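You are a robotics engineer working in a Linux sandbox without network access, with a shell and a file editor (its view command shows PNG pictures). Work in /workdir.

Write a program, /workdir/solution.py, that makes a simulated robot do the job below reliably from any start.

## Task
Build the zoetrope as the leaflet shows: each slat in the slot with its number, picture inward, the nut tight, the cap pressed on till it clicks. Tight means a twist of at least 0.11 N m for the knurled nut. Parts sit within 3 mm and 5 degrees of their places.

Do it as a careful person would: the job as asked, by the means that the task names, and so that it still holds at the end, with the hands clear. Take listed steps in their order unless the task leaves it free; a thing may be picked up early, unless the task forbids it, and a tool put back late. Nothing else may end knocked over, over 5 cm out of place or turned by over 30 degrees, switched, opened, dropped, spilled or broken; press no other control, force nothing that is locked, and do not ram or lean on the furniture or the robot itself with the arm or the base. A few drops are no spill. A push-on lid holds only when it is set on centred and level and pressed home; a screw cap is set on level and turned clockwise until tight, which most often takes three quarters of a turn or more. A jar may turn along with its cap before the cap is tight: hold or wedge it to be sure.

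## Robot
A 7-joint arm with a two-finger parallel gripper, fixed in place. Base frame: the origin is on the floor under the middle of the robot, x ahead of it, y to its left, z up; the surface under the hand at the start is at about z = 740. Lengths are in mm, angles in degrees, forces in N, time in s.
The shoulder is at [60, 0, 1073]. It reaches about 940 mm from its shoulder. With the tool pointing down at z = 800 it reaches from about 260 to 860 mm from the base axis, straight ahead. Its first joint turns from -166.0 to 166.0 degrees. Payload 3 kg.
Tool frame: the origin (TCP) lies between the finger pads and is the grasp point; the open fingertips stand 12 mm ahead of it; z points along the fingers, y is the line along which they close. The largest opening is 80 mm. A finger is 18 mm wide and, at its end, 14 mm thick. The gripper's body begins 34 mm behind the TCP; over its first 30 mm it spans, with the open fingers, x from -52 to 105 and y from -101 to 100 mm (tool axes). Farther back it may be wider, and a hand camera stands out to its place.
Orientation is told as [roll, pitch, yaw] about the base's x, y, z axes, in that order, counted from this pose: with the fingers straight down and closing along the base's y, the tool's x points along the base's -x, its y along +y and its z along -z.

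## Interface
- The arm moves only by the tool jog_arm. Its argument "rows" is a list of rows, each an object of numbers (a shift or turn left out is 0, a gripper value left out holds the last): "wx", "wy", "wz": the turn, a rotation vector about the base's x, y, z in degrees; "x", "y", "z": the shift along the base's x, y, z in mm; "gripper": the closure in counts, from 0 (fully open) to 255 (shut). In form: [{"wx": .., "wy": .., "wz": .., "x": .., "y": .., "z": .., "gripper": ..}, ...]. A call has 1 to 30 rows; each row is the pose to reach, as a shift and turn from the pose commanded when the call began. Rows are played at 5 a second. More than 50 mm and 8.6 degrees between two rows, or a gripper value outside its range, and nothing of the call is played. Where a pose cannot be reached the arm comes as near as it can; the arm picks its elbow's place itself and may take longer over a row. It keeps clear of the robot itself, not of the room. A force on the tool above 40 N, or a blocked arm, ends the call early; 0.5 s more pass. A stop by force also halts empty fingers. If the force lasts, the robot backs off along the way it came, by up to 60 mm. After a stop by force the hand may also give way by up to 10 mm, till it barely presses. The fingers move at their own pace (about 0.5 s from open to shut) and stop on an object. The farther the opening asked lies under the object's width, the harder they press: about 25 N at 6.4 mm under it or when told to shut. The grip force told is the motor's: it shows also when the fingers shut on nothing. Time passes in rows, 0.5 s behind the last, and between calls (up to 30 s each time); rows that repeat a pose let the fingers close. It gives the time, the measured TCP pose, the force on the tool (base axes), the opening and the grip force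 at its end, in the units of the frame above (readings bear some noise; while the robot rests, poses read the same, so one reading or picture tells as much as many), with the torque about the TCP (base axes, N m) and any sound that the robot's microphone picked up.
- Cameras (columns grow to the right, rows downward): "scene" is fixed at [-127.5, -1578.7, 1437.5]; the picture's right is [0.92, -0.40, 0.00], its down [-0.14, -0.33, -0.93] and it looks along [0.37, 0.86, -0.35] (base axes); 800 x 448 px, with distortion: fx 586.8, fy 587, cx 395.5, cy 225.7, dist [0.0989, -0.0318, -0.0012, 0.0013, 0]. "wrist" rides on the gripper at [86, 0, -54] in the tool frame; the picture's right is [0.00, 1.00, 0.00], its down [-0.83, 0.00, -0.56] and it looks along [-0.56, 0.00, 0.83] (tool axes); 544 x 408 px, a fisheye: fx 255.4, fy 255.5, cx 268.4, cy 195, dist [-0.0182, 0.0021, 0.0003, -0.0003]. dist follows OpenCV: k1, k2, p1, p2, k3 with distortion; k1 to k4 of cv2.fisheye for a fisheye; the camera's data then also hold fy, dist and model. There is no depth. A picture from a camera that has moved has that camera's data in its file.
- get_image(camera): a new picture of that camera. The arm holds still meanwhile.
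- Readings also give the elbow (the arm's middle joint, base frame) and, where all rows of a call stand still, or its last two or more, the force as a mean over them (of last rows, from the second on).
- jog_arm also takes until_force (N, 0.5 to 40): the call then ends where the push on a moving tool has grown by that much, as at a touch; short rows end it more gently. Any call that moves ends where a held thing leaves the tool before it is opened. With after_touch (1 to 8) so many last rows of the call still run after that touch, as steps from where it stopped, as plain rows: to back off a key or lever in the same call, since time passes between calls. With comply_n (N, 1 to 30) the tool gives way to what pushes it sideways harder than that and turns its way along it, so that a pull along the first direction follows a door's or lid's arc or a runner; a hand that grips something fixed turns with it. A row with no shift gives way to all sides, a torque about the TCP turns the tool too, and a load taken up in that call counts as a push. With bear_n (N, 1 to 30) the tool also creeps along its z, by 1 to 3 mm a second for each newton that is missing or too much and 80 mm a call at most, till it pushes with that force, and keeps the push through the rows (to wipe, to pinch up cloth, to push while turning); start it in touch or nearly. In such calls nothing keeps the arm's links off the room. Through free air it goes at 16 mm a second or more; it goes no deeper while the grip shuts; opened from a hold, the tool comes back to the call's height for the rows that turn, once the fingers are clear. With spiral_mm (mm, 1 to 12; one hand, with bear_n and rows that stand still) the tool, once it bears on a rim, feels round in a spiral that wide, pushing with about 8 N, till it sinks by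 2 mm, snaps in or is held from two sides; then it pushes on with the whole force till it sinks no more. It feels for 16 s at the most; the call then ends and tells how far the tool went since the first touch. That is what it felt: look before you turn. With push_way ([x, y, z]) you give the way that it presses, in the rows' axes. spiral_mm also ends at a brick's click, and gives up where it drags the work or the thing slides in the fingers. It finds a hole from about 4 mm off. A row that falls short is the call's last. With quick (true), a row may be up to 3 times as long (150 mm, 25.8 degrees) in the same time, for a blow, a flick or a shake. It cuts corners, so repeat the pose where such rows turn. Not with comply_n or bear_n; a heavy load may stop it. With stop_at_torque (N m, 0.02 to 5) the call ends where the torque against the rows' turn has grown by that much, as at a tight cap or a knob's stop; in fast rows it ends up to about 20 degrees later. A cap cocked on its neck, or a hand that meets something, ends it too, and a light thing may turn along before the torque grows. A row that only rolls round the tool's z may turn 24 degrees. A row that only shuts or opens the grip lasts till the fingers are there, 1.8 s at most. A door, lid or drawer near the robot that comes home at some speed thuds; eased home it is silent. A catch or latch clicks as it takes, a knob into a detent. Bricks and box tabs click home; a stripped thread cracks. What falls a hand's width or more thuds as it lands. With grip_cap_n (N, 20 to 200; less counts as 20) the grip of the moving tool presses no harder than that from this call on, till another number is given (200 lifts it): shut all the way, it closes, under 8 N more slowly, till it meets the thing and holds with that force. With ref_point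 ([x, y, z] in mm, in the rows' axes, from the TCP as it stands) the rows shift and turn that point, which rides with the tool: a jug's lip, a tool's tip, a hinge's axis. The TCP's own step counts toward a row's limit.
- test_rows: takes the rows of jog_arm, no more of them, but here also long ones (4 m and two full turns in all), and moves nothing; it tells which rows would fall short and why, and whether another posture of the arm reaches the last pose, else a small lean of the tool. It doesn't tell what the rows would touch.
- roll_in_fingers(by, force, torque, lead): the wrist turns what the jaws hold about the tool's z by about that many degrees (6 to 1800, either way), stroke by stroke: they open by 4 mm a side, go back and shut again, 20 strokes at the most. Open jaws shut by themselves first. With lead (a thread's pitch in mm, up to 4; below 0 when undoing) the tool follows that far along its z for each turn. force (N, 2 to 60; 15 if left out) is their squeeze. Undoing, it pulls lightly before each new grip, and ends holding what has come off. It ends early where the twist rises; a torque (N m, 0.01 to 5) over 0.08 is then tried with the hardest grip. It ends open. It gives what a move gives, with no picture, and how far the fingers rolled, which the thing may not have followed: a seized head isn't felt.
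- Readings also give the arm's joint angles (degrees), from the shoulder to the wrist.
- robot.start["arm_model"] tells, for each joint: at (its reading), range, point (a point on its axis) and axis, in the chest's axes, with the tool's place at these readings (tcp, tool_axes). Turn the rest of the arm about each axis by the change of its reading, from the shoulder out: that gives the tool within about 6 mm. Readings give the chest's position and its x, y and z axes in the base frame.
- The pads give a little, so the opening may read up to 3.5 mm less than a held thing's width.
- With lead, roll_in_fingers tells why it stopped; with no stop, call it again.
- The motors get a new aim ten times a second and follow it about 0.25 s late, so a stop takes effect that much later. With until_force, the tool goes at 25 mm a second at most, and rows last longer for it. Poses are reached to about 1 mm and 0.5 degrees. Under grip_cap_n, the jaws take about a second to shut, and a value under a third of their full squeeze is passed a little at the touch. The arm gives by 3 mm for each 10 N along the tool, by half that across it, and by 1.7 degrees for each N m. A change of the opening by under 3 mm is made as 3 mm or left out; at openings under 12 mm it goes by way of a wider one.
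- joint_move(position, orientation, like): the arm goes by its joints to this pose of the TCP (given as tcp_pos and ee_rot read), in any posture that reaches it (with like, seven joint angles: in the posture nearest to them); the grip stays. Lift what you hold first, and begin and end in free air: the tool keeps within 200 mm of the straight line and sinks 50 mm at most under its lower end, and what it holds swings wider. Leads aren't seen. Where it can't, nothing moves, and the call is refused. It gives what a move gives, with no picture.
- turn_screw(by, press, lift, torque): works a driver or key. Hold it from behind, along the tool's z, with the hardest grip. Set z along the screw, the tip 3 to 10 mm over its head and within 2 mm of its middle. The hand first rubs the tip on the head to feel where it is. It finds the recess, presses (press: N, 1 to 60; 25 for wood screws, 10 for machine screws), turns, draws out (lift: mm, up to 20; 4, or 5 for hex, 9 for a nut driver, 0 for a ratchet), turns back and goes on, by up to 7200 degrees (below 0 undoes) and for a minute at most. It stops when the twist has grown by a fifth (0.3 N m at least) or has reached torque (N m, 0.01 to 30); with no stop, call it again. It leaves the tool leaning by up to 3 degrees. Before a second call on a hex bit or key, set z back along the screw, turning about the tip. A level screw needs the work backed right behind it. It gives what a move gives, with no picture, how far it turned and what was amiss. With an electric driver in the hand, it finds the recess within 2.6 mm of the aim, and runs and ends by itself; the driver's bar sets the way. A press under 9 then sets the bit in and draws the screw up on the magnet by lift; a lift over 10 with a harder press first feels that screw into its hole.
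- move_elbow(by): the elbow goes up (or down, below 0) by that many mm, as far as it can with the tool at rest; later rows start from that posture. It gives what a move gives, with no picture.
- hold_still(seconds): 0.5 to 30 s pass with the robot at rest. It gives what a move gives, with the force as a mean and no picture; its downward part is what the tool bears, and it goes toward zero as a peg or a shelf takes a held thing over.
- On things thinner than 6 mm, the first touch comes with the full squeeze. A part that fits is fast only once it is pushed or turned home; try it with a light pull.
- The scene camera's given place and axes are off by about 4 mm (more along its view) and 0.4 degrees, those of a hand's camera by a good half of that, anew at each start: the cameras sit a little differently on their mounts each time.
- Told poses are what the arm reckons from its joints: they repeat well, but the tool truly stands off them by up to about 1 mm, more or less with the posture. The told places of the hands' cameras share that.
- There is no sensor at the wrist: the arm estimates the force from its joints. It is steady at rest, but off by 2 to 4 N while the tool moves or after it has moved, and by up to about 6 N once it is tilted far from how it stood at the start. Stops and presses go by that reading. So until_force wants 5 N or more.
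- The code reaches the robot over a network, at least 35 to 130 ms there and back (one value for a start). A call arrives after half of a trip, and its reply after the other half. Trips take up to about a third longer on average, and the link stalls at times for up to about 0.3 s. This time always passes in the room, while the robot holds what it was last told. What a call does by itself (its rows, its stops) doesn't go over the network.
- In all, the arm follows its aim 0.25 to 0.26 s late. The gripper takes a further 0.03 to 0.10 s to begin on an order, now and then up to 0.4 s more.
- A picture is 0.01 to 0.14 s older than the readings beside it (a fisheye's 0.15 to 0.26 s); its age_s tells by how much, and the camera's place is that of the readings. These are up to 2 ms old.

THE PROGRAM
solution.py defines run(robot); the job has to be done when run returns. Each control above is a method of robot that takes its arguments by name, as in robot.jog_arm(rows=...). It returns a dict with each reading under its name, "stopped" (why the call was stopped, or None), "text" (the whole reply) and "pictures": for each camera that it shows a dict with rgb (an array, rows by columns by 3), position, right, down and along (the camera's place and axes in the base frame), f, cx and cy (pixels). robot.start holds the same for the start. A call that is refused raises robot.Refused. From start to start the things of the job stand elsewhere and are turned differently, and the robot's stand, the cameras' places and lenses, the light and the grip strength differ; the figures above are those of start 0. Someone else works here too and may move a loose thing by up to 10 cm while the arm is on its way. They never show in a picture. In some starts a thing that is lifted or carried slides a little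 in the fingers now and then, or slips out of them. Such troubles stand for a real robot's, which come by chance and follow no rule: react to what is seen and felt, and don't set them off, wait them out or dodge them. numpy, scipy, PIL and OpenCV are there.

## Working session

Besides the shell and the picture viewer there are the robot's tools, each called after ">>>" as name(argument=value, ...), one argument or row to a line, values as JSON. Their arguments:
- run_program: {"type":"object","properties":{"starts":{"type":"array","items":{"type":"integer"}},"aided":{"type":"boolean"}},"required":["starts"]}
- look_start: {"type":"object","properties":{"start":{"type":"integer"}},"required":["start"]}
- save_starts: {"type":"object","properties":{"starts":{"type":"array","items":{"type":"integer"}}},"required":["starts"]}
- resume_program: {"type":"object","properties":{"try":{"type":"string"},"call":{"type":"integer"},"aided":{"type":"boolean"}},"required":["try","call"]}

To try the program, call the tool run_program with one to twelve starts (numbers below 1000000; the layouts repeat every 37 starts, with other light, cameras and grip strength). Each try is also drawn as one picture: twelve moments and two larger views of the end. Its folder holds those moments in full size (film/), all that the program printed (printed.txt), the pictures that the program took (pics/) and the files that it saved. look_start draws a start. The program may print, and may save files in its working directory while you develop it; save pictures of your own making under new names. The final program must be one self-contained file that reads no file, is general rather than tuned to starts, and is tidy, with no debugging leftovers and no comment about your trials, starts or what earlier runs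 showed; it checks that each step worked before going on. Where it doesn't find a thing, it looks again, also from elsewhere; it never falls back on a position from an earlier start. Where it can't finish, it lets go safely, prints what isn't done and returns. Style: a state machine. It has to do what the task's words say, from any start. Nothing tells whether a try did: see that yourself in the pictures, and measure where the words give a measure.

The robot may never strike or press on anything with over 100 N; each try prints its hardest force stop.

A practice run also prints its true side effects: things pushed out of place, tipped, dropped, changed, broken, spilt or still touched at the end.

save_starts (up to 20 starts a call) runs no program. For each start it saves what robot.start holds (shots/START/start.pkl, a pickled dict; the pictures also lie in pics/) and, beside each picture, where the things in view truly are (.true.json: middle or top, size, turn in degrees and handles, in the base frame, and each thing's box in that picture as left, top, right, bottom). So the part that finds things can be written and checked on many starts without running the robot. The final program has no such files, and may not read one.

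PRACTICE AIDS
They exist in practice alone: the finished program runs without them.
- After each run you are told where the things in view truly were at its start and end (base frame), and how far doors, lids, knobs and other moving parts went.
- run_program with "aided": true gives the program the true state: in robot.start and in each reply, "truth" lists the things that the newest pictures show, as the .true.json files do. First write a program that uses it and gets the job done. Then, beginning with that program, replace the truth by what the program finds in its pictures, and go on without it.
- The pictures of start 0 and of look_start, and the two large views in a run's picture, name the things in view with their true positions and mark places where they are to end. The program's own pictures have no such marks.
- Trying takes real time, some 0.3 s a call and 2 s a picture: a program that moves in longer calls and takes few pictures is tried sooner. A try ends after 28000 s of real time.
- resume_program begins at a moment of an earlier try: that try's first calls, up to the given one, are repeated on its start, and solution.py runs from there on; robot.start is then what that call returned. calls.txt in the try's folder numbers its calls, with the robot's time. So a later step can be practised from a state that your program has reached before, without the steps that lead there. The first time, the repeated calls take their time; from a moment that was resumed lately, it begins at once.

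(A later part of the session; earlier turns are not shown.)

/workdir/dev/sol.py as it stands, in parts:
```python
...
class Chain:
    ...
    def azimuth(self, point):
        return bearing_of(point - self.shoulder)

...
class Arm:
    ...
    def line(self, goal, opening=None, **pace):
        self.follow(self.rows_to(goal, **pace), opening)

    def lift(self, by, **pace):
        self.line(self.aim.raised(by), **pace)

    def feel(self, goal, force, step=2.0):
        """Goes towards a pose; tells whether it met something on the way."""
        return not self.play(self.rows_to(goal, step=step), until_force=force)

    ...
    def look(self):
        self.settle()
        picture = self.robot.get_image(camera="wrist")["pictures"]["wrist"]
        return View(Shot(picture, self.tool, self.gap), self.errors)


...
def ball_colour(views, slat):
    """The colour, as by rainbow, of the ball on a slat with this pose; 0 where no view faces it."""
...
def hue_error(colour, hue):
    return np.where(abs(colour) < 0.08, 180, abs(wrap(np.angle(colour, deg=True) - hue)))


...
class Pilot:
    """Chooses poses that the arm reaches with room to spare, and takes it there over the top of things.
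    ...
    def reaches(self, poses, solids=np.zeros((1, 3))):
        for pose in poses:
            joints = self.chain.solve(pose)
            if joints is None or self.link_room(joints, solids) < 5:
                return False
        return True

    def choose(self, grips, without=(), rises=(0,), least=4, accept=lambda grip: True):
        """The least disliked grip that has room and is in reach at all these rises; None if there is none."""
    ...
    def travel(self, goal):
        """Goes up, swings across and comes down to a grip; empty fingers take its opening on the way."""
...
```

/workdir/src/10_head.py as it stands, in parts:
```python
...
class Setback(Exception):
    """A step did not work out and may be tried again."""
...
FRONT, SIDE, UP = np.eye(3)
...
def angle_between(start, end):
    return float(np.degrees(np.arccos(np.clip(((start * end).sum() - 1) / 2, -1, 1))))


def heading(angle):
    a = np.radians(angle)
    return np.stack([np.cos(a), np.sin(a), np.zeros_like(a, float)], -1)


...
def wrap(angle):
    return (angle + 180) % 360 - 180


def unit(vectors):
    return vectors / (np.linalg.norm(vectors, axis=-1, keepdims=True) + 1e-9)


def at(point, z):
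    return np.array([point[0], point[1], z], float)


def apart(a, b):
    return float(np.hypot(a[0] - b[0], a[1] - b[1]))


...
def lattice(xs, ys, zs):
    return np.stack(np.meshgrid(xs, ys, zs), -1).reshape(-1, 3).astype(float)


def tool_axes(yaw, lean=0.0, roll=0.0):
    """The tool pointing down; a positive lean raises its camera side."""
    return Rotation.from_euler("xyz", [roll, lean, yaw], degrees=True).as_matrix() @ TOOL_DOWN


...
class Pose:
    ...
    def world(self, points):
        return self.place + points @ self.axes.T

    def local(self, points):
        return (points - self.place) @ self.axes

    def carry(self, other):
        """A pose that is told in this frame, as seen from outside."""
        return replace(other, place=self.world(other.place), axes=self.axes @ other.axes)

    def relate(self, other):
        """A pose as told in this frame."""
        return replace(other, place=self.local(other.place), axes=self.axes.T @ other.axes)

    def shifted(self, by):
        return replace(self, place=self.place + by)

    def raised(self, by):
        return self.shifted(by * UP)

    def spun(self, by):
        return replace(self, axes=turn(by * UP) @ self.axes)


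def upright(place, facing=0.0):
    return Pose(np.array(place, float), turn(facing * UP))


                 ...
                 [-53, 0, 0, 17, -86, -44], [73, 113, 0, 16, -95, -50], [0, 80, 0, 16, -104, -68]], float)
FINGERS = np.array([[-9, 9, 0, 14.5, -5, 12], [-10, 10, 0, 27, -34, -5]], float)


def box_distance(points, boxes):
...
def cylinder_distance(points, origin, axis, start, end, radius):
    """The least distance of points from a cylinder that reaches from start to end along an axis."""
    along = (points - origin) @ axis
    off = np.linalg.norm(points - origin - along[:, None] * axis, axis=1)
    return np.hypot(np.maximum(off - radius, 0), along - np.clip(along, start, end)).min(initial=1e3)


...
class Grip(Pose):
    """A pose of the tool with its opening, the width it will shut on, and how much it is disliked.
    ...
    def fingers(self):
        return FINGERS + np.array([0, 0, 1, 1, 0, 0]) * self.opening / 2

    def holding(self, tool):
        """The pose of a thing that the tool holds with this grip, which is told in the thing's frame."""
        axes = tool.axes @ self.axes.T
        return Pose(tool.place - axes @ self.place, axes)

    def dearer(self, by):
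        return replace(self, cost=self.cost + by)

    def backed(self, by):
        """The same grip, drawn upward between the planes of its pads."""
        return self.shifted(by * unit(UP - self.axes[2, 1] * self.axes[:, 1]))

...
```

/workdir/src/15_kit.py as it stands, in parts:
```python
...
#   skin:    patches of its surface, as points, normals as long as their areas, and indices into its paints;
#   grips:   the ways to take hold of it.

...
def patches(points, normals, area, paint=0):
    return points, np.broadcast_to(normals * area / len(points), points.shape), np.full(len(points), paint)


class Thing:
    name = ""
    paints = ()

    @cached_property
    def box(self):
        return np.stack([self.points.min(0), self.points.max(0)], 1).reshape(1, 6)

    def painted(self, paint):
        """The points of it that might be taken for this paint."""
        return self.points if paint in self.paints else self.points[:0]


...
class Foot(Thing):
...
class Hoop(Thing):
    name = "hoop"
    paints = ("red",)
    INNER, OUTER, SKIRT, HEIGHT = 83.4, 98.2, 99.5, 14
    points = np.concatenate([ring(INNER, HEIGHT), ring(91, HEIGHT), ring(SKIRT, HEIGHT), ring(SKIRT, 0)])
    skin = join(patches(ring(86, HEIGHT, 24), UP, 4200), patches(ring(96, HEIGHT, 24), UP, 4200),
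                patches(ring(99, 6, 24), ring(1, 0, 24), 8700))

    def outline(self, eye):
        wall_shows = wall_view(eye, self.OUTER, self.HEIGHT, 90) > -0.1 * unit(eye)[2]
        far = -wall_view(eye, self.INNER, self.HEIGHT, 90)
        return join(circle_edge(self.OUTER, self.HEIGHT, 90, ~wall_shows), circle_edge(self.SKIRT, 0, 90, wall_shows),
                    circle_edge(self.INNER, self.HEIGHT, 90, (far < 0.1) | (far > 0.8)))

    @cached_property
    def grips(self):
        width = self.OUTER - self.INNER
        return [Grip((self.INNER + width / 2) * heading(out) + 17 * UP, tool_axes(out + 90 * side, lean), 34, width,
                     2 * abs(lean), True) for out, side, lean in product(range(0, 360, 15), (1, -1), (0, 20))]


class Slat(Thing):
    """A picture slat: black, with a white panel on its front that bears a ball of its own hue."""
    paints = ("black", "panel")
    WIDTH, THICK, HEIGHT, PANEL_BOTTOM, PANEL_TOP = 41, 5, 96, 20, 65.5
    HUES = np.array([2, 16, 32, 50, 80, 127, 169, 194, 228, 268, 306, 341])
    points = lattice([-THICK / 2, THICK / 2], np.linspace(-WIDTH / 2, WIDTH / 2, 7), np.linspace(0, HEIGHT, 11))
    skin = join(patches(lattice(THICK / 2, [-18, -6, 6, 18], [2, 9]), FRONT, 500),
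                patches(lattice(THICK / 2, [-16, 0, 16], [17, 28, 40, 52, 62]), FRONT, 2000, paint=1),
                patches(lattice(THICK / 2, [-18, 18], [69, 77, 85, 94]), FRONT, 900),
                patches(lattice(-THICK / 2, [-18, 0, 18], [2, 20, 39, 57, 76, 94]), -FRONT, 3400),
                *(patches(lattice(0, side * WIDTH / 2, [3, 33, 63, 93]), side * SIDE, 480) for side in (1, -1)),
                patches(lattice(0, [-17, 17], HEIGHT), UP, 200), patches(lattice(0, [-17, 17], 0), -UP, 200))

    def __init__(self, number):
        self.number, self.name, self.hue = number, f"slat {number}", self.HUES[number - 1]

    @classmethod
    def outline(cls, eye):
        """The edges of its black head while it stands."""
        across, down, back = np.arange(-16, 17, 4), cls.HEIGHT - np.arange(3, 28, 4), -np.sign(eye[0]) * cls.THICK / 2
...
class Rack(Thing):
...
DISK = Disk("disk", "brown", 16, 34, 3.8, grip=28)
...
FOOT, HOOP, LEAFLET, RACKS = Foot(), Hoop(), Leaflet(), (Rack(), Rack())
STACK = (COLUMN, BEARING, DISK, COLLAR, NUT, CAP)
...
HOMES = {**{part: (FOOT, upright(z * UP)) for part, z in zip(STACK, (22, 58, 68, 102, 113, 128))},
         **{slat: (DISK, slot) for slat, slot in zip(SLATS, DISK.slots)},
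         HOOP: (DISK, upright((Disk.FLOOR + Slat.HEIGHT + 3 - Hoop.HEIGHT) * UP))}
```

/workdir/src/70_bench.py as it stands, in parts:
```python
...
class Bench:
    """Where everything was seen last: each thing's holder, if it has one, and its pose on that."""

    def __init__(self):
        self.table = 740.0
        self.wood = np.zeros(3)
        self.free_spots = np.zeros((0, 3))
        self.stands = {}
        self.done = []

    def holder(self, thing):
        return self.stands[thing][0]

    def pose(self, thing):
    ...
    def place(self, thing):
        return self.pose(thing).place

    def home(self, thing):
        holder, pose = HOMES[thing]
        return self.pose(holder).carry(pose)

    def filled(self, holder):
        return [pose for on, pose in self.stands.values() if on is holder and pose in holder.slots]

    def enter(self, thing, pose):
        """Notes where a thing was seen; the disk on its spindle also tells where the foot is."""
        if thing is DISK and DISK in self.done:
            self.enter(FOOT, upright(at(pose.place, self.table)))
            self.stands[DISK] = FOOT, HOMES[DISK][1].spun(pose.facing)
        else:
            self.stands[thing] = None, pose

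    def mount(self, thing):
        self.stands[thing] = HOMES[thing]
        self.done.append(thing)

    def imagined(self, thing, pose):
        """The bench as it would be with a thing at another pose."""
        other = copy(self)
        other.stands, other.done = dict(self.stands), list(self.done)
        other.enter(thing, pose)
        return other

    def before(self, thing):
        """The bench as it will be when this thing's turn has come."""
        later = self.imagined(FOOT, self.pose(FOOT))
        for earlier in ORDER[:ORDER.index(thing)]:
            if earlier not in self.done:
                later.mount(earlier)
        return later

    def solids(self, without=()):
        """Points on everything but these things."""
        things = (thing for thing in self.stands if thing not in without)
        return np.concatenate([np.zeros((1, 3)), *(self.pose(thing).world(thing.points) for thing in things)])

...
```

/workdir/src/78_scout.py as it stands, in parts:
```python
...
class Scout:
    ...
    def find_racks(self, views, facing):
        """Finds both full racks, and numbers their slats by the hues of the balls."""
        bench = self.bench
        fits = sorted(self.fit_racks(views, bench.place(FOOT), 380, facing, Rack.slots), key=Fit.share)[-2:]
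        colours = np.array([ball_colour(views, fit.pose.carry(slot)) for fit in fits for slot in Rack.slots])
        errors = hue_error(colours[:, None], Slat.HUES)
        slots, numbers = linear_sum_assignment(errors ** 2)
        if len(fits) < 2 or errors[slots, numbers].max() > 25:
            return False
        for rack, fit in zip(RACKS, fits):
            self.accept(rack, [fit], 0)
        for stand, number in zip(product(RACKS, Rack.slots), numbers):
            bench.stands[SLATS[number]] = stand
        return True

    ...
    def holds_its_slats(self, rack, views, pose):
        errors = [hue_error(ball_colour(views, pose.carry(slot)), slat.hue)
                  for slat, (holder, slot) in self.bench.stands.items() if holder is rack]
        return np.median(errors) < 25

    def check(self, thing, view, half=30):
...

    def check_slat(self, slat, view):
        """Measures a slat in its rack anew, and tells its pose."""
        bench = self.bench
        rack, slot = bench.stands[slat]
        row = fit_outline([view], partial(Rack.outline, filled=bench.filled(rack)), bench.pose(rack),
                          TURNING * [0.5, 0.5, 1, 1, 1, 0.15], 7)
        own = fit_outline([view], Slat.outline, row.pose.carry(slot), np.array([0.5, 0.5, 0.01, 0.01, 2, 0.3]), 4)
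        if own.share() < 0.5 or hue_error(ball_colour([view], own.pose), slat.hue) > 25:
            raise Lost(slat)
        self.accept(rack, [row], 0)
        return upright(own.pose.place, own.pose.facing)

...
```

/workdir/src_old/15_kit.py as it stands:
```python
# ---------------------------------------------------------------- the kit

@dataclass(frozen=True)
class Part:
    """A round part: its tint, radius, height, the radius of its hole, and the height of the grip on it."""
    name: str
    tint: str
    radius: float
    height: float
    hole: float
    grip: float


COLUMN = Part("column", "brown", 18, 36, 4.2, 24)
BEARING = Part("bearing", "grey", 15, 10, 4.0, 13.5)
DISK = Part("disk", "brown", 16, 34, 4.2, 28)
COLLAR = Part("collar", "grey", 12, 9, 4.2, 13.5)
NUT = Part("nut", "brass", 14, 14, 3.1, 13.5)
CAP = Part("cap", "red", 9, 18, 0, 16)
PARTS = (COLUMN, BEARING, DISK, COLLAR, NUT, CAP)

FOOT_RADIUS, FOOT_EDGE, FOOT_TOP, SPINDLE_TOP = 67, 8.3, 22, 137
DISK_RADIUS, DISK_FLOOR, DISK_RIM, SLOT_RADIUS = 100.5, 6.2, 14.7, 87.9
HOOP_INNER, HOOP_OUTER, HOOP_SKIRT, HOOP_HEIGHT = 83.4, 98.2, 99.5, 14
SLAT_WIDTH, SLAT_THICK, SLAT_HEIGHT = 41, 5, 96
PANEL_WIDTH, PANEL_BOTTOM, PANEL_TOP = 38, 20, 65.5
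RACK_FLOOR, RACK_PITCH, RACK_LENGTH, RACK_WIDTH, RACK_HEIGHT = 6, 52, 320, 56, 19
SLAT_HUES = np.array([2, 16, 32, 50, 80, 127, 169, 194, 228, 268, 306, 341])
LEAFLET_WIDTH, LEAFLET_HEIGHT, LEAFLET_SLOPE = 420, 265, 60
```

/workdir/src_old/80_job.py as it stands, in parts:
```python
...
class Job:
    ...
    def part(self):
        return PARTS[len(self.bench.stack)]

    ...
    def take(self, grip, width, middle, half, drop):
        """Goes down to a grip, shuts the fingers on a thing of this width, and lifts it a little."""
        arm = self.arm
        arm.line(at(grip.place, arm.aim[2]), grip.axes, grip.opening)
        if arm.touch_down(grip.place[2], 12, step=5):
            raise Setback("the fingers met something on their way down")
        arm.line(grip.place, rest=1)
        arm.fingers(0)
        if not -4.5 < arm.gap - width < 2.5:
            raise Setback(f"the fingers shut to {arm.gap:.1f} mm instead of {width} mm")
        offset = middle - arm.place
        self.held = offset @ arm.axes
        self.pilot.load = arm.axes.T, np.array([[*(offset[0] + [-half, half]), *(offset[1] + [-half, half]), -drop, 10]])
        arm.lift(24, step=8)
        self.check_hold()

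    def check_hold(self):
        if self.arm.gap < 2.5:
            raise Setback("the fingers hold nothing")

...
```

```bash
cd /workdir && python3 - <<'EOF'
s = open('src/15_kit.py').read()
s = s.replace('''                *(patches(lattice(0, side * WIDTH / 2, [3, 33, 63, 93]), side * SIDE, 480) for side in (1, -1)),
''', '''                patches(lattice(0, WIDTH / 2, [3, 33, 63, 93]), SIDE, 480),
                patches(lattice(0, -WIDTH / 2, [3, 33, 63, 93]), -SIDE, 480),
''')
s = s.replace('''    name = ""
    paints = ()
''', '''    name = ""
    paints = ()
    slots = ()
    rise = 45
''')
s = s.replace('''    paints = ("red",)
    INNER''', '''    paints = ("red",)
    rise = 80
    INNER''')
s = s.replace('''    paints = ("black", "panel")
''', '''    paints = ("black", "panel")
    rise = 110
''')
s = s.replace('''#   grips:   the ways to take hold of it.''', '''#   grips:   the ways to take hold of it;
#   rise:    how far the hand has to go straight up from there.''')
open('src/15_kit.py', 'w').write(s)

s = open('src/10_head.py').read()
s = s.replace('''FINGERS = np.array([[-9, 9, 0, 14.5, -5, 12], [-10, 10, 0, 27, -34, -5]], float)
''', '''FINGERS = np.array([[-9, 9, 0, 14.5, -5, 12], [-10, 10, 0, 27, -34, -5]], float)
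CAMERA = np.array([86, 0, -54.0])
''')
open('src/10_head.py', 'w').write(s)

s = open('src/70_bench.py').read()
s = s.replace('''    """Where everything was seen last: each thing's holder, if it has one, and its pose on that."""
''', '''    """Where everything was seen last: each thing's holder, if it has one, and its pose on that.

    Things that have been taken up or have gone missing since are away.
    """
''')
s = s.replace('''        self.done = []

''', '''        self.away = set()
        self.done = []

    def knows(self, thing):
        return thing in self.stands and thing not in self.away

''', 1)
s = s.replace('''    def filled(self, holder):
        return [pose for on, pose in self.stands.values() if on is holder and pose in holder.slots]
''', '''    def slats_in(self, holder):
        return [slat for slat in SLATS if self.knows(slat) and self.holder(slat) is holder]

    def filled(self, holder):
        return [self.stands[slat][1] for slat in self.slats_in(holder)]

    def put(self, thing, holder, pose):
        self.stands[thing] = holder, pose
        self.away.discard(thing)
''')
s = s.replace('''            self.enter(FOOT, upright(at(pose.place, self.table)))
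            self.stands[DISK] = FOOT, HOMES[DISK][1].spun(pose.facing)
        else:
            self.stands[thing] = None, pose

    def mount(self, thing):
        self.stands[thing] = HOMES[thing]
''', '''            self.put(FOOT, None, upright(at(pose.place, self.table)))
            self.put(DISK, FOOT, HOMES[DISK][1].spun(pose.facing))
        else:
            self.put(thing, None, pose)

    def mount(self, thing):
        self.put(thing, *HOMES[thing])
''')
s = s.replace('''        other.stands, other.done = dict(self.stands), list(self.done)''', '''        other.stands, other.away, other.done = dict(self.stands), set(self.away), list(self.done)''')
s = s.replace('''        things = (thing for thing in self.stands if thing not in without)''', '''        things = (thing for thing in self.stands if thing not in without and thing not in self.away)''')
open('src/70_bench.py', 'w').write(s)

s = open('src/78_scout.py').read()
s = s.replace('''        for stand, number in zip(product(RACKS, Rack.slots), numbers):
            bench.stands[SLATS[number]] = stand
''', '''        for (rack, slot), index in zip(product(RACKS, Rack.slots), numbers):
            bench.put(SLATS[index], rack, slot)
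''')
s = s.replace('''        errors = [hue_error(ball_colour(views, pose.carry(slot)), slat.hue)
                  for slat, (holder, slot) in self.bench.stands.items() if holder is rack]
        return np.median(errors) < 25
''', '''        return np.median([hue_error(ball_colour(views, pose.carry(slot)), slat.hue)
                          for slat, slot in zip(self.bench.slats_in(rack), self.bench.filled(rack))]) < 25
''')
s = s.replace('''    def check_slat(self, slat, view):
        """Measures a slat in its rack anew, and tells its pose."""
        bench = self.bench
        rack, slot = bench.stands[slat]
''', '''    def face_slat(self, slat, grip):
        """A view of the front of a slat in its rack, with the hand turned much as for this grip."""
        pose, solids = self.bench.pose(slat), self.bench.solids((slat, self.bench.holder(slat)))
        ball, stands = pose.world(Slat.HEIGHT / 2 * UP), []
        for yaw, front, rise in product((60, 90, 120, -60, -90, -120), (90, 60), (135, 165, 195, 225)):
            stand = pose.carry(Grip(np.array([front, 0, rise]), tool_axes(yaw), grip.opening))
            sight = stand.world(CAMERA) - ball
            hidden = cylinder_distance(solids, ball, unit(sight), 30, np.linalg.norm(sight), 0) < 12
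            if unit(sight) @ pose.axes[:, 0] > 0.3:
                stands.append(stand.dearer(rise / 10 - front / 6 + angle_between(stand.axes, grip.axes) / 10 + 99 * hidden))
        stand = self.pilot.choose(stands)
        if stand is None:
            raise Setback(f"there is no place from which to look at {slat.name}")
        self.pilot.travel(stand)
        return self.arm.look()

    def check_slat(self, slat, view):
        """Measures a slat in its rack anew, and tells its pose."""
        bench = self.bench
        rack, slot = bench.stands[slat]
''')
open('src/78_scout.py', 'w').write(s)
EOF
cat > src/80_plan.py <<'EOF'
# ---------------------------------------------------------------- thinking ahead

YAWS = np.arange(0, 360, 15.0)


def from_above(grip):
    return grip.axes[2, 2] < -0.52 and abs(grip.axes[2, 1]) < 0.45


class Planner:
    """Works out where to take hold and where to put things, on the bench as it is or as it will be."""

    def __init__(self, arm, bench):
        self.arm, self.bench, self.pilot = arm, bench, Pilot(arm, bench)

    def on(self, bench):
        return Planner(self.arm, bench)

    def best(self, grips, without, rises, **demands):
        """The best of some grips, with a small liking for those that turn the hand least."""
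        grips = [grip.dearer(angle_between(self.arm.aim.axes, grip.axes) / 60) for grip in grips if from_above(grip)]
        return self.pilot.choose(grips, without, rises, **demands)

    def grip(self, thing, grips=None, **demands):
        """The best grip on a thing where it is."""
        pose = self.bench.pose(thing)
        grips = [pose.carry(grip).over(self.bench.table) for grip in (thing.grips if grips is None else grips)]
        return self.best(grips, (thing,), (0, thing.rise), **demands)

    def true_grip(self, thing, **demands):
        return self.grip(thing, [grip for grip in thing.grips if grip.true], **demands)

    def is_handy(self, thing):
        """Whether there will be a good grip on a thing when its turn has come."""
        return self.on(self.bench.before(thing)).true_grip(thing, least=7) is not None

    def fits_home(self, slat, grip):
        """Whether a slat that is taken with this grip can go into its slot as the drum stands."""
        seated = self.bench.home(slat).carry(self.bench.pose(slat).relate(grip))
        return self.pilot.choose([seated], (slat,), (0, 25)) is not None

    def easy_slats(self, facings):
        """For each facing of the drum, how many of the next slats could go in without turning it."""
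        bench, counts = self.bench, np.zeros(len(facings), int)
        for count, slat in enumerate(slat for slat in SLATS if slat not in bench.done and bench.knows(slat)):
            sides = ([grip for grip in slat.grips if grip.true and side * grip.axes[0, 1] > 0] for side in (1, -1))
            grips = [bench.pose(slat).relate(grip) for grip in map(partial(self.grip, slat), sides) if grip]
            for i in np.flatnonzero(counts == count):
                slots = [upright(bench.home(DISK).place, facings[i] + by).carry(HOMES[slat][1]) for by in (-5, 5)]
                counts[i] += any(self.pilot.reaches(slot.carry(grip) for slot in slots)
                                 for grip in grips or slat.straight)
        return counts

    def over_spindle(self, part, grip):
        """The tool's pose that holds a part over the spindle's tip; the disk is turned to suit its slats."""
        tip = self.bench.pose(FOOT).world((Foot.SPINDLE + 14) * UP)
        grips = [replace(upright(tip, yaw).carry(grip), cost=0) for yaw in YAWS]
        if part is DISK:
            costs = 8 * (12 - self.easy_slats(YAWS))
        else:
            costs = [abs(wrap(grip.facing - self.arm.chain.azimuth(tip) - 225)) / 10 for grip in grips]
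        return self.best(map(Grip.dearer, grips, costs), (FOOT, *STACK), (0, -65 if part.slides else -20))

    def free_spot(self, thing, grip):
        """The tool's pose that sets a thing down where there will be a good grip on it."""
        bench = self.bench
        taken = cKDTree(np.r_[bench.solids(), bench.before(HOOP).pose(DISK).world(DISK.points)][:, :2])
        space = taken.query(bench.free_spots[:, :2])[0] - thing.box[0, 3]
        ways = np.linalg.norm(bench.free_spots - self.arm.aim.place, axis=1) + 20 * np.clip(60 - space, 0, None)
        for spot in [bench.free_spots[i] for i in np.argsort(ways) if space[i] > 20][:240:3]:
            later = self.on(bench.before(thing).imagined(thing, upright(spot)))
            if later.grip(thing, thing.straight, least=14):
                down = self.best((upright(spot, yaw).carry(grip) for yaw in YAWS), (), (0, 45))
                if down:
                    return down
        return None

    def free_slot(self, slat, grip, holders):
        """A holder with a free slot that a slat can be stood in with this grip, and taken from again."""
        for holder in holders:
            for slot in sorted(set(holder.slots) - set(self.bench.filled(holder)), key=lambda s: abs(s.place[1])):
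                pose = self.bench.pose(holder).carry(slot)
                if (self.pilot.choose([pose.carry(grip)], (), (0, 40), least=7)
                        and self.on(self.bench.imagined(slat, pose)).grip(slat, slat.straight, least=7)):
                    return holder, slot
        return None

    def drum_turn(self, turns):
        """The first of these turns that can be made by a slat in the drum, with that slat and its grip."""
        drum = self.bench.pose(DISK)
        for by, slat in product(turns, self.bench.slats_in(DISK)[::-1]):
            arc = [drum.spun(angle) for angle in np.linspace(0, by, int(abs(by) / 10) + 2)]
            grip = self.grip(slat, slat.straight,
                             accept=lambda grip: self.pilot.reaches(pose.carry(drum.relate(grip)) for pose in arc))
            if grip:
                return by, slat, grip
        return None

    def rack_shift(self, thing, dragged):
        """A short drag of a rack that makes a thing handy, with the slat and the grip to drag it by."""
        bench = self.bench
        racks = [rack for rack in RACKS if apart(bench.place(rack), bench.place(thing)) < 290]
        for length, rack, direction in product((16, 30, 42), racks, range(0, 360, 30)):
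            by, slats = length * heading(direction) - dragged[rack], bench.slats_in(rack)
            after = self.on(bench.imagined(rack, bench.pose(rack).shifted(by)))
            if not (self.has_way(rack, by) and all(map(after.is_handy, (thing, *slats)))):
                continue
            for slat in sorted(slats, key=lambda slat: apart(bench.place(slat), bench.place(rack))):
                grip = self.grip(slat, slat.straight, least=7,
                                 accept=lambda grip: after.pilot.choose([grip.shifted(by)], (slat,), (0, 45)))
                if grip:
                    return by, slat, grip
        return None

    def has_way(self, rack, by):
        """Whether a rack with its slats can slide so far without meeting anything, now or later."""
        bench, load = self.bench, (rack, *self.bench.slats_in(rack))
        others = cKDTree(np.r_[bench.solids(load), bench.before(HOOP).solids(load)])
        points = np.concatenate([bench.pose(thing).world(thing.points) for thing in load])
        gaps = [others.query(points + share * by)[0].min() for share in (0, 0.33, 0.67, 1)]
        return min(gaps) > min(gaps[0] - 1, 16)


EOF
python3 - <<'EOF'
s = open('/workdir/src/15_kit.py').read()
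s = s.replace('''    def painted(self, paint):
        """The points of it that might''', '''    @cached_property
    def straight(self):
        """The grips from straight above."""
        return [grip for grip in self.grips if grip.cost == 0]

    def painted(self, paint):
        """The points of it that might''')
open('/workdir/src/15_kit.py', 'w').write(s)
EOF
cat > src/85_hand.py <<'EOF'
# ---------------------------------------------------------------- holding and letting go

# Where to try again, along the thing's x and y, when it lands on a rim. The second try is sure to land on it.
HOLE_SEARCH = [(0, 0), (0.9, 0), (-0.9, 0), (0, 0.9), (0, -0.9), (1.5, 1.5), (-1.5, -1.5), (1.5, -1.5), (-1.5, 1.5),
               (2.2, 0), (-2.2, 0), (0, 2.2), (0, -2.2), (3.2, 0), (-3.2, 0), (0, 3.2), (0, -3.2)]
SLOT_SEARCH = [(0, 0), (0, 1.6), (0, -1.6), (1.3, 0), (-1.3, 0), (0, 3.2), (0, -3.2), (2.6, 0), (-2.6, 0), (-4.5, 0)]


class Hand:
    """Takes hold of things, feels them into their holes, and lets them go."""

    def __init__(self, arm, bench, pilot):
        self.arm, self.bench, self.pilot = arm, bench, pilot

    @property
    def thing(self):
        return self.pilot.load and self.pilot.load[0]

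    @property
    def grip(self):
        return self.pilot.load[1]

    @property
    def pose(self):
        """The pose that is commanded for the thing in the hand."""
        return self.grip.holding(self.arm.aim)

    def holds(self):
        return bool(self.pilot.load) and self.arm.gap > self.grip.width - max(2.5, self.grip.width / 6)

    def check_hold(self):
        if not self.holds():
            raise Setback("the fingers hold nothing")

    def reach_for(self, grip):
        """Goes down to a grip from above it, feeling for anything in the way."""
        arm = self.arm
        arm.line(grip.backed(max(20, arm.aim.place[2] - grip.place[2])), grip.opening)
        if arm.feel(grip, 12, step=5):
            raise Setback("the fingers met something on their way down")
        arm.line(grip, rest=1)

    def close_on(self, grip):
        self.reach_for(grip)
        self.arm.fingers(0)
        if not -max(2.5, grip.width / 6) < self.arm.gap - grip.width < 2.5:
            raise Setback(f"the fingers shut to {self.arm.gap:.1f} mm instead of {grip.width:.1f} mm")

    def take(self, thing, pose, grip):
        self.close_on(grip)
        miss = grip.local(self.arm.tool.place) * [1, 0, 1]
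        self.pilot.load = thing, pose.relate(replace(grip, place=grip.world(miss)))
        self.bench.away.add(thing)
        self.arm.line(grip.backed(24), step=8)
        self.check_hold()

    def bring(self, pose, **pace):
        """Moves what is held straight to a pose."""
        self.arm.line(pose.carry(self.grip), **pace)

    def feel_in(self, mouth, depth, force, shifts):
        """Lowers what is held so deep into a hole, or onto a pin, whose mouth has this pose.

        Where it lands on the rim, it tries a little to the sides. A thing that has slid down in the fingers lands
        early each time; then the try that went clearly deepest is the right one.
        """
        arm, sinks, shifts = self.arm, [], list(shifts)
        for tries, shift in enumerate(shifts):
            over = mouth.shifted(mouth.axes @ [*shift, 0])
            self.bring(over.raised(3 - min([0, *sinks])), step=3, swing=2, rest=2)
            met = arm.feel(over.raised(-depth).carry(self.grip), force)
            self.check_hold()
            sinks.append(mouth.place[2] - self.grip.holding(arm.tool).place[2] if met else depth)
            if sinks[-1] > min([0, *sinks]) + min(0.6 * depth, 9):
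                return sinks[-1]
            arm.lift(max(sinks) - min([0, *sinks]) + 3 - (max(sinks) - sinks[-1]), step=3)
            if max(sinks) > sinks[-1] + min(0.6 * depth, 9) and shifts[-1] is not None:
                shifts[tries + 1:] = [shifts[int(np.argmax(sinks))]]
        raise Setback(f"the {self.thing.name} does not go in")

    def release(self, opening, rise, rows=3, step=8.0):
        arm = self.arm
        arm.fingers(opening, rows)
        self.pilot.load = None
        arm.line(Grip(arm.aim.place, arm.aim.axes).backed(rise), step=step)


EOF
```

```text
(no output)
```

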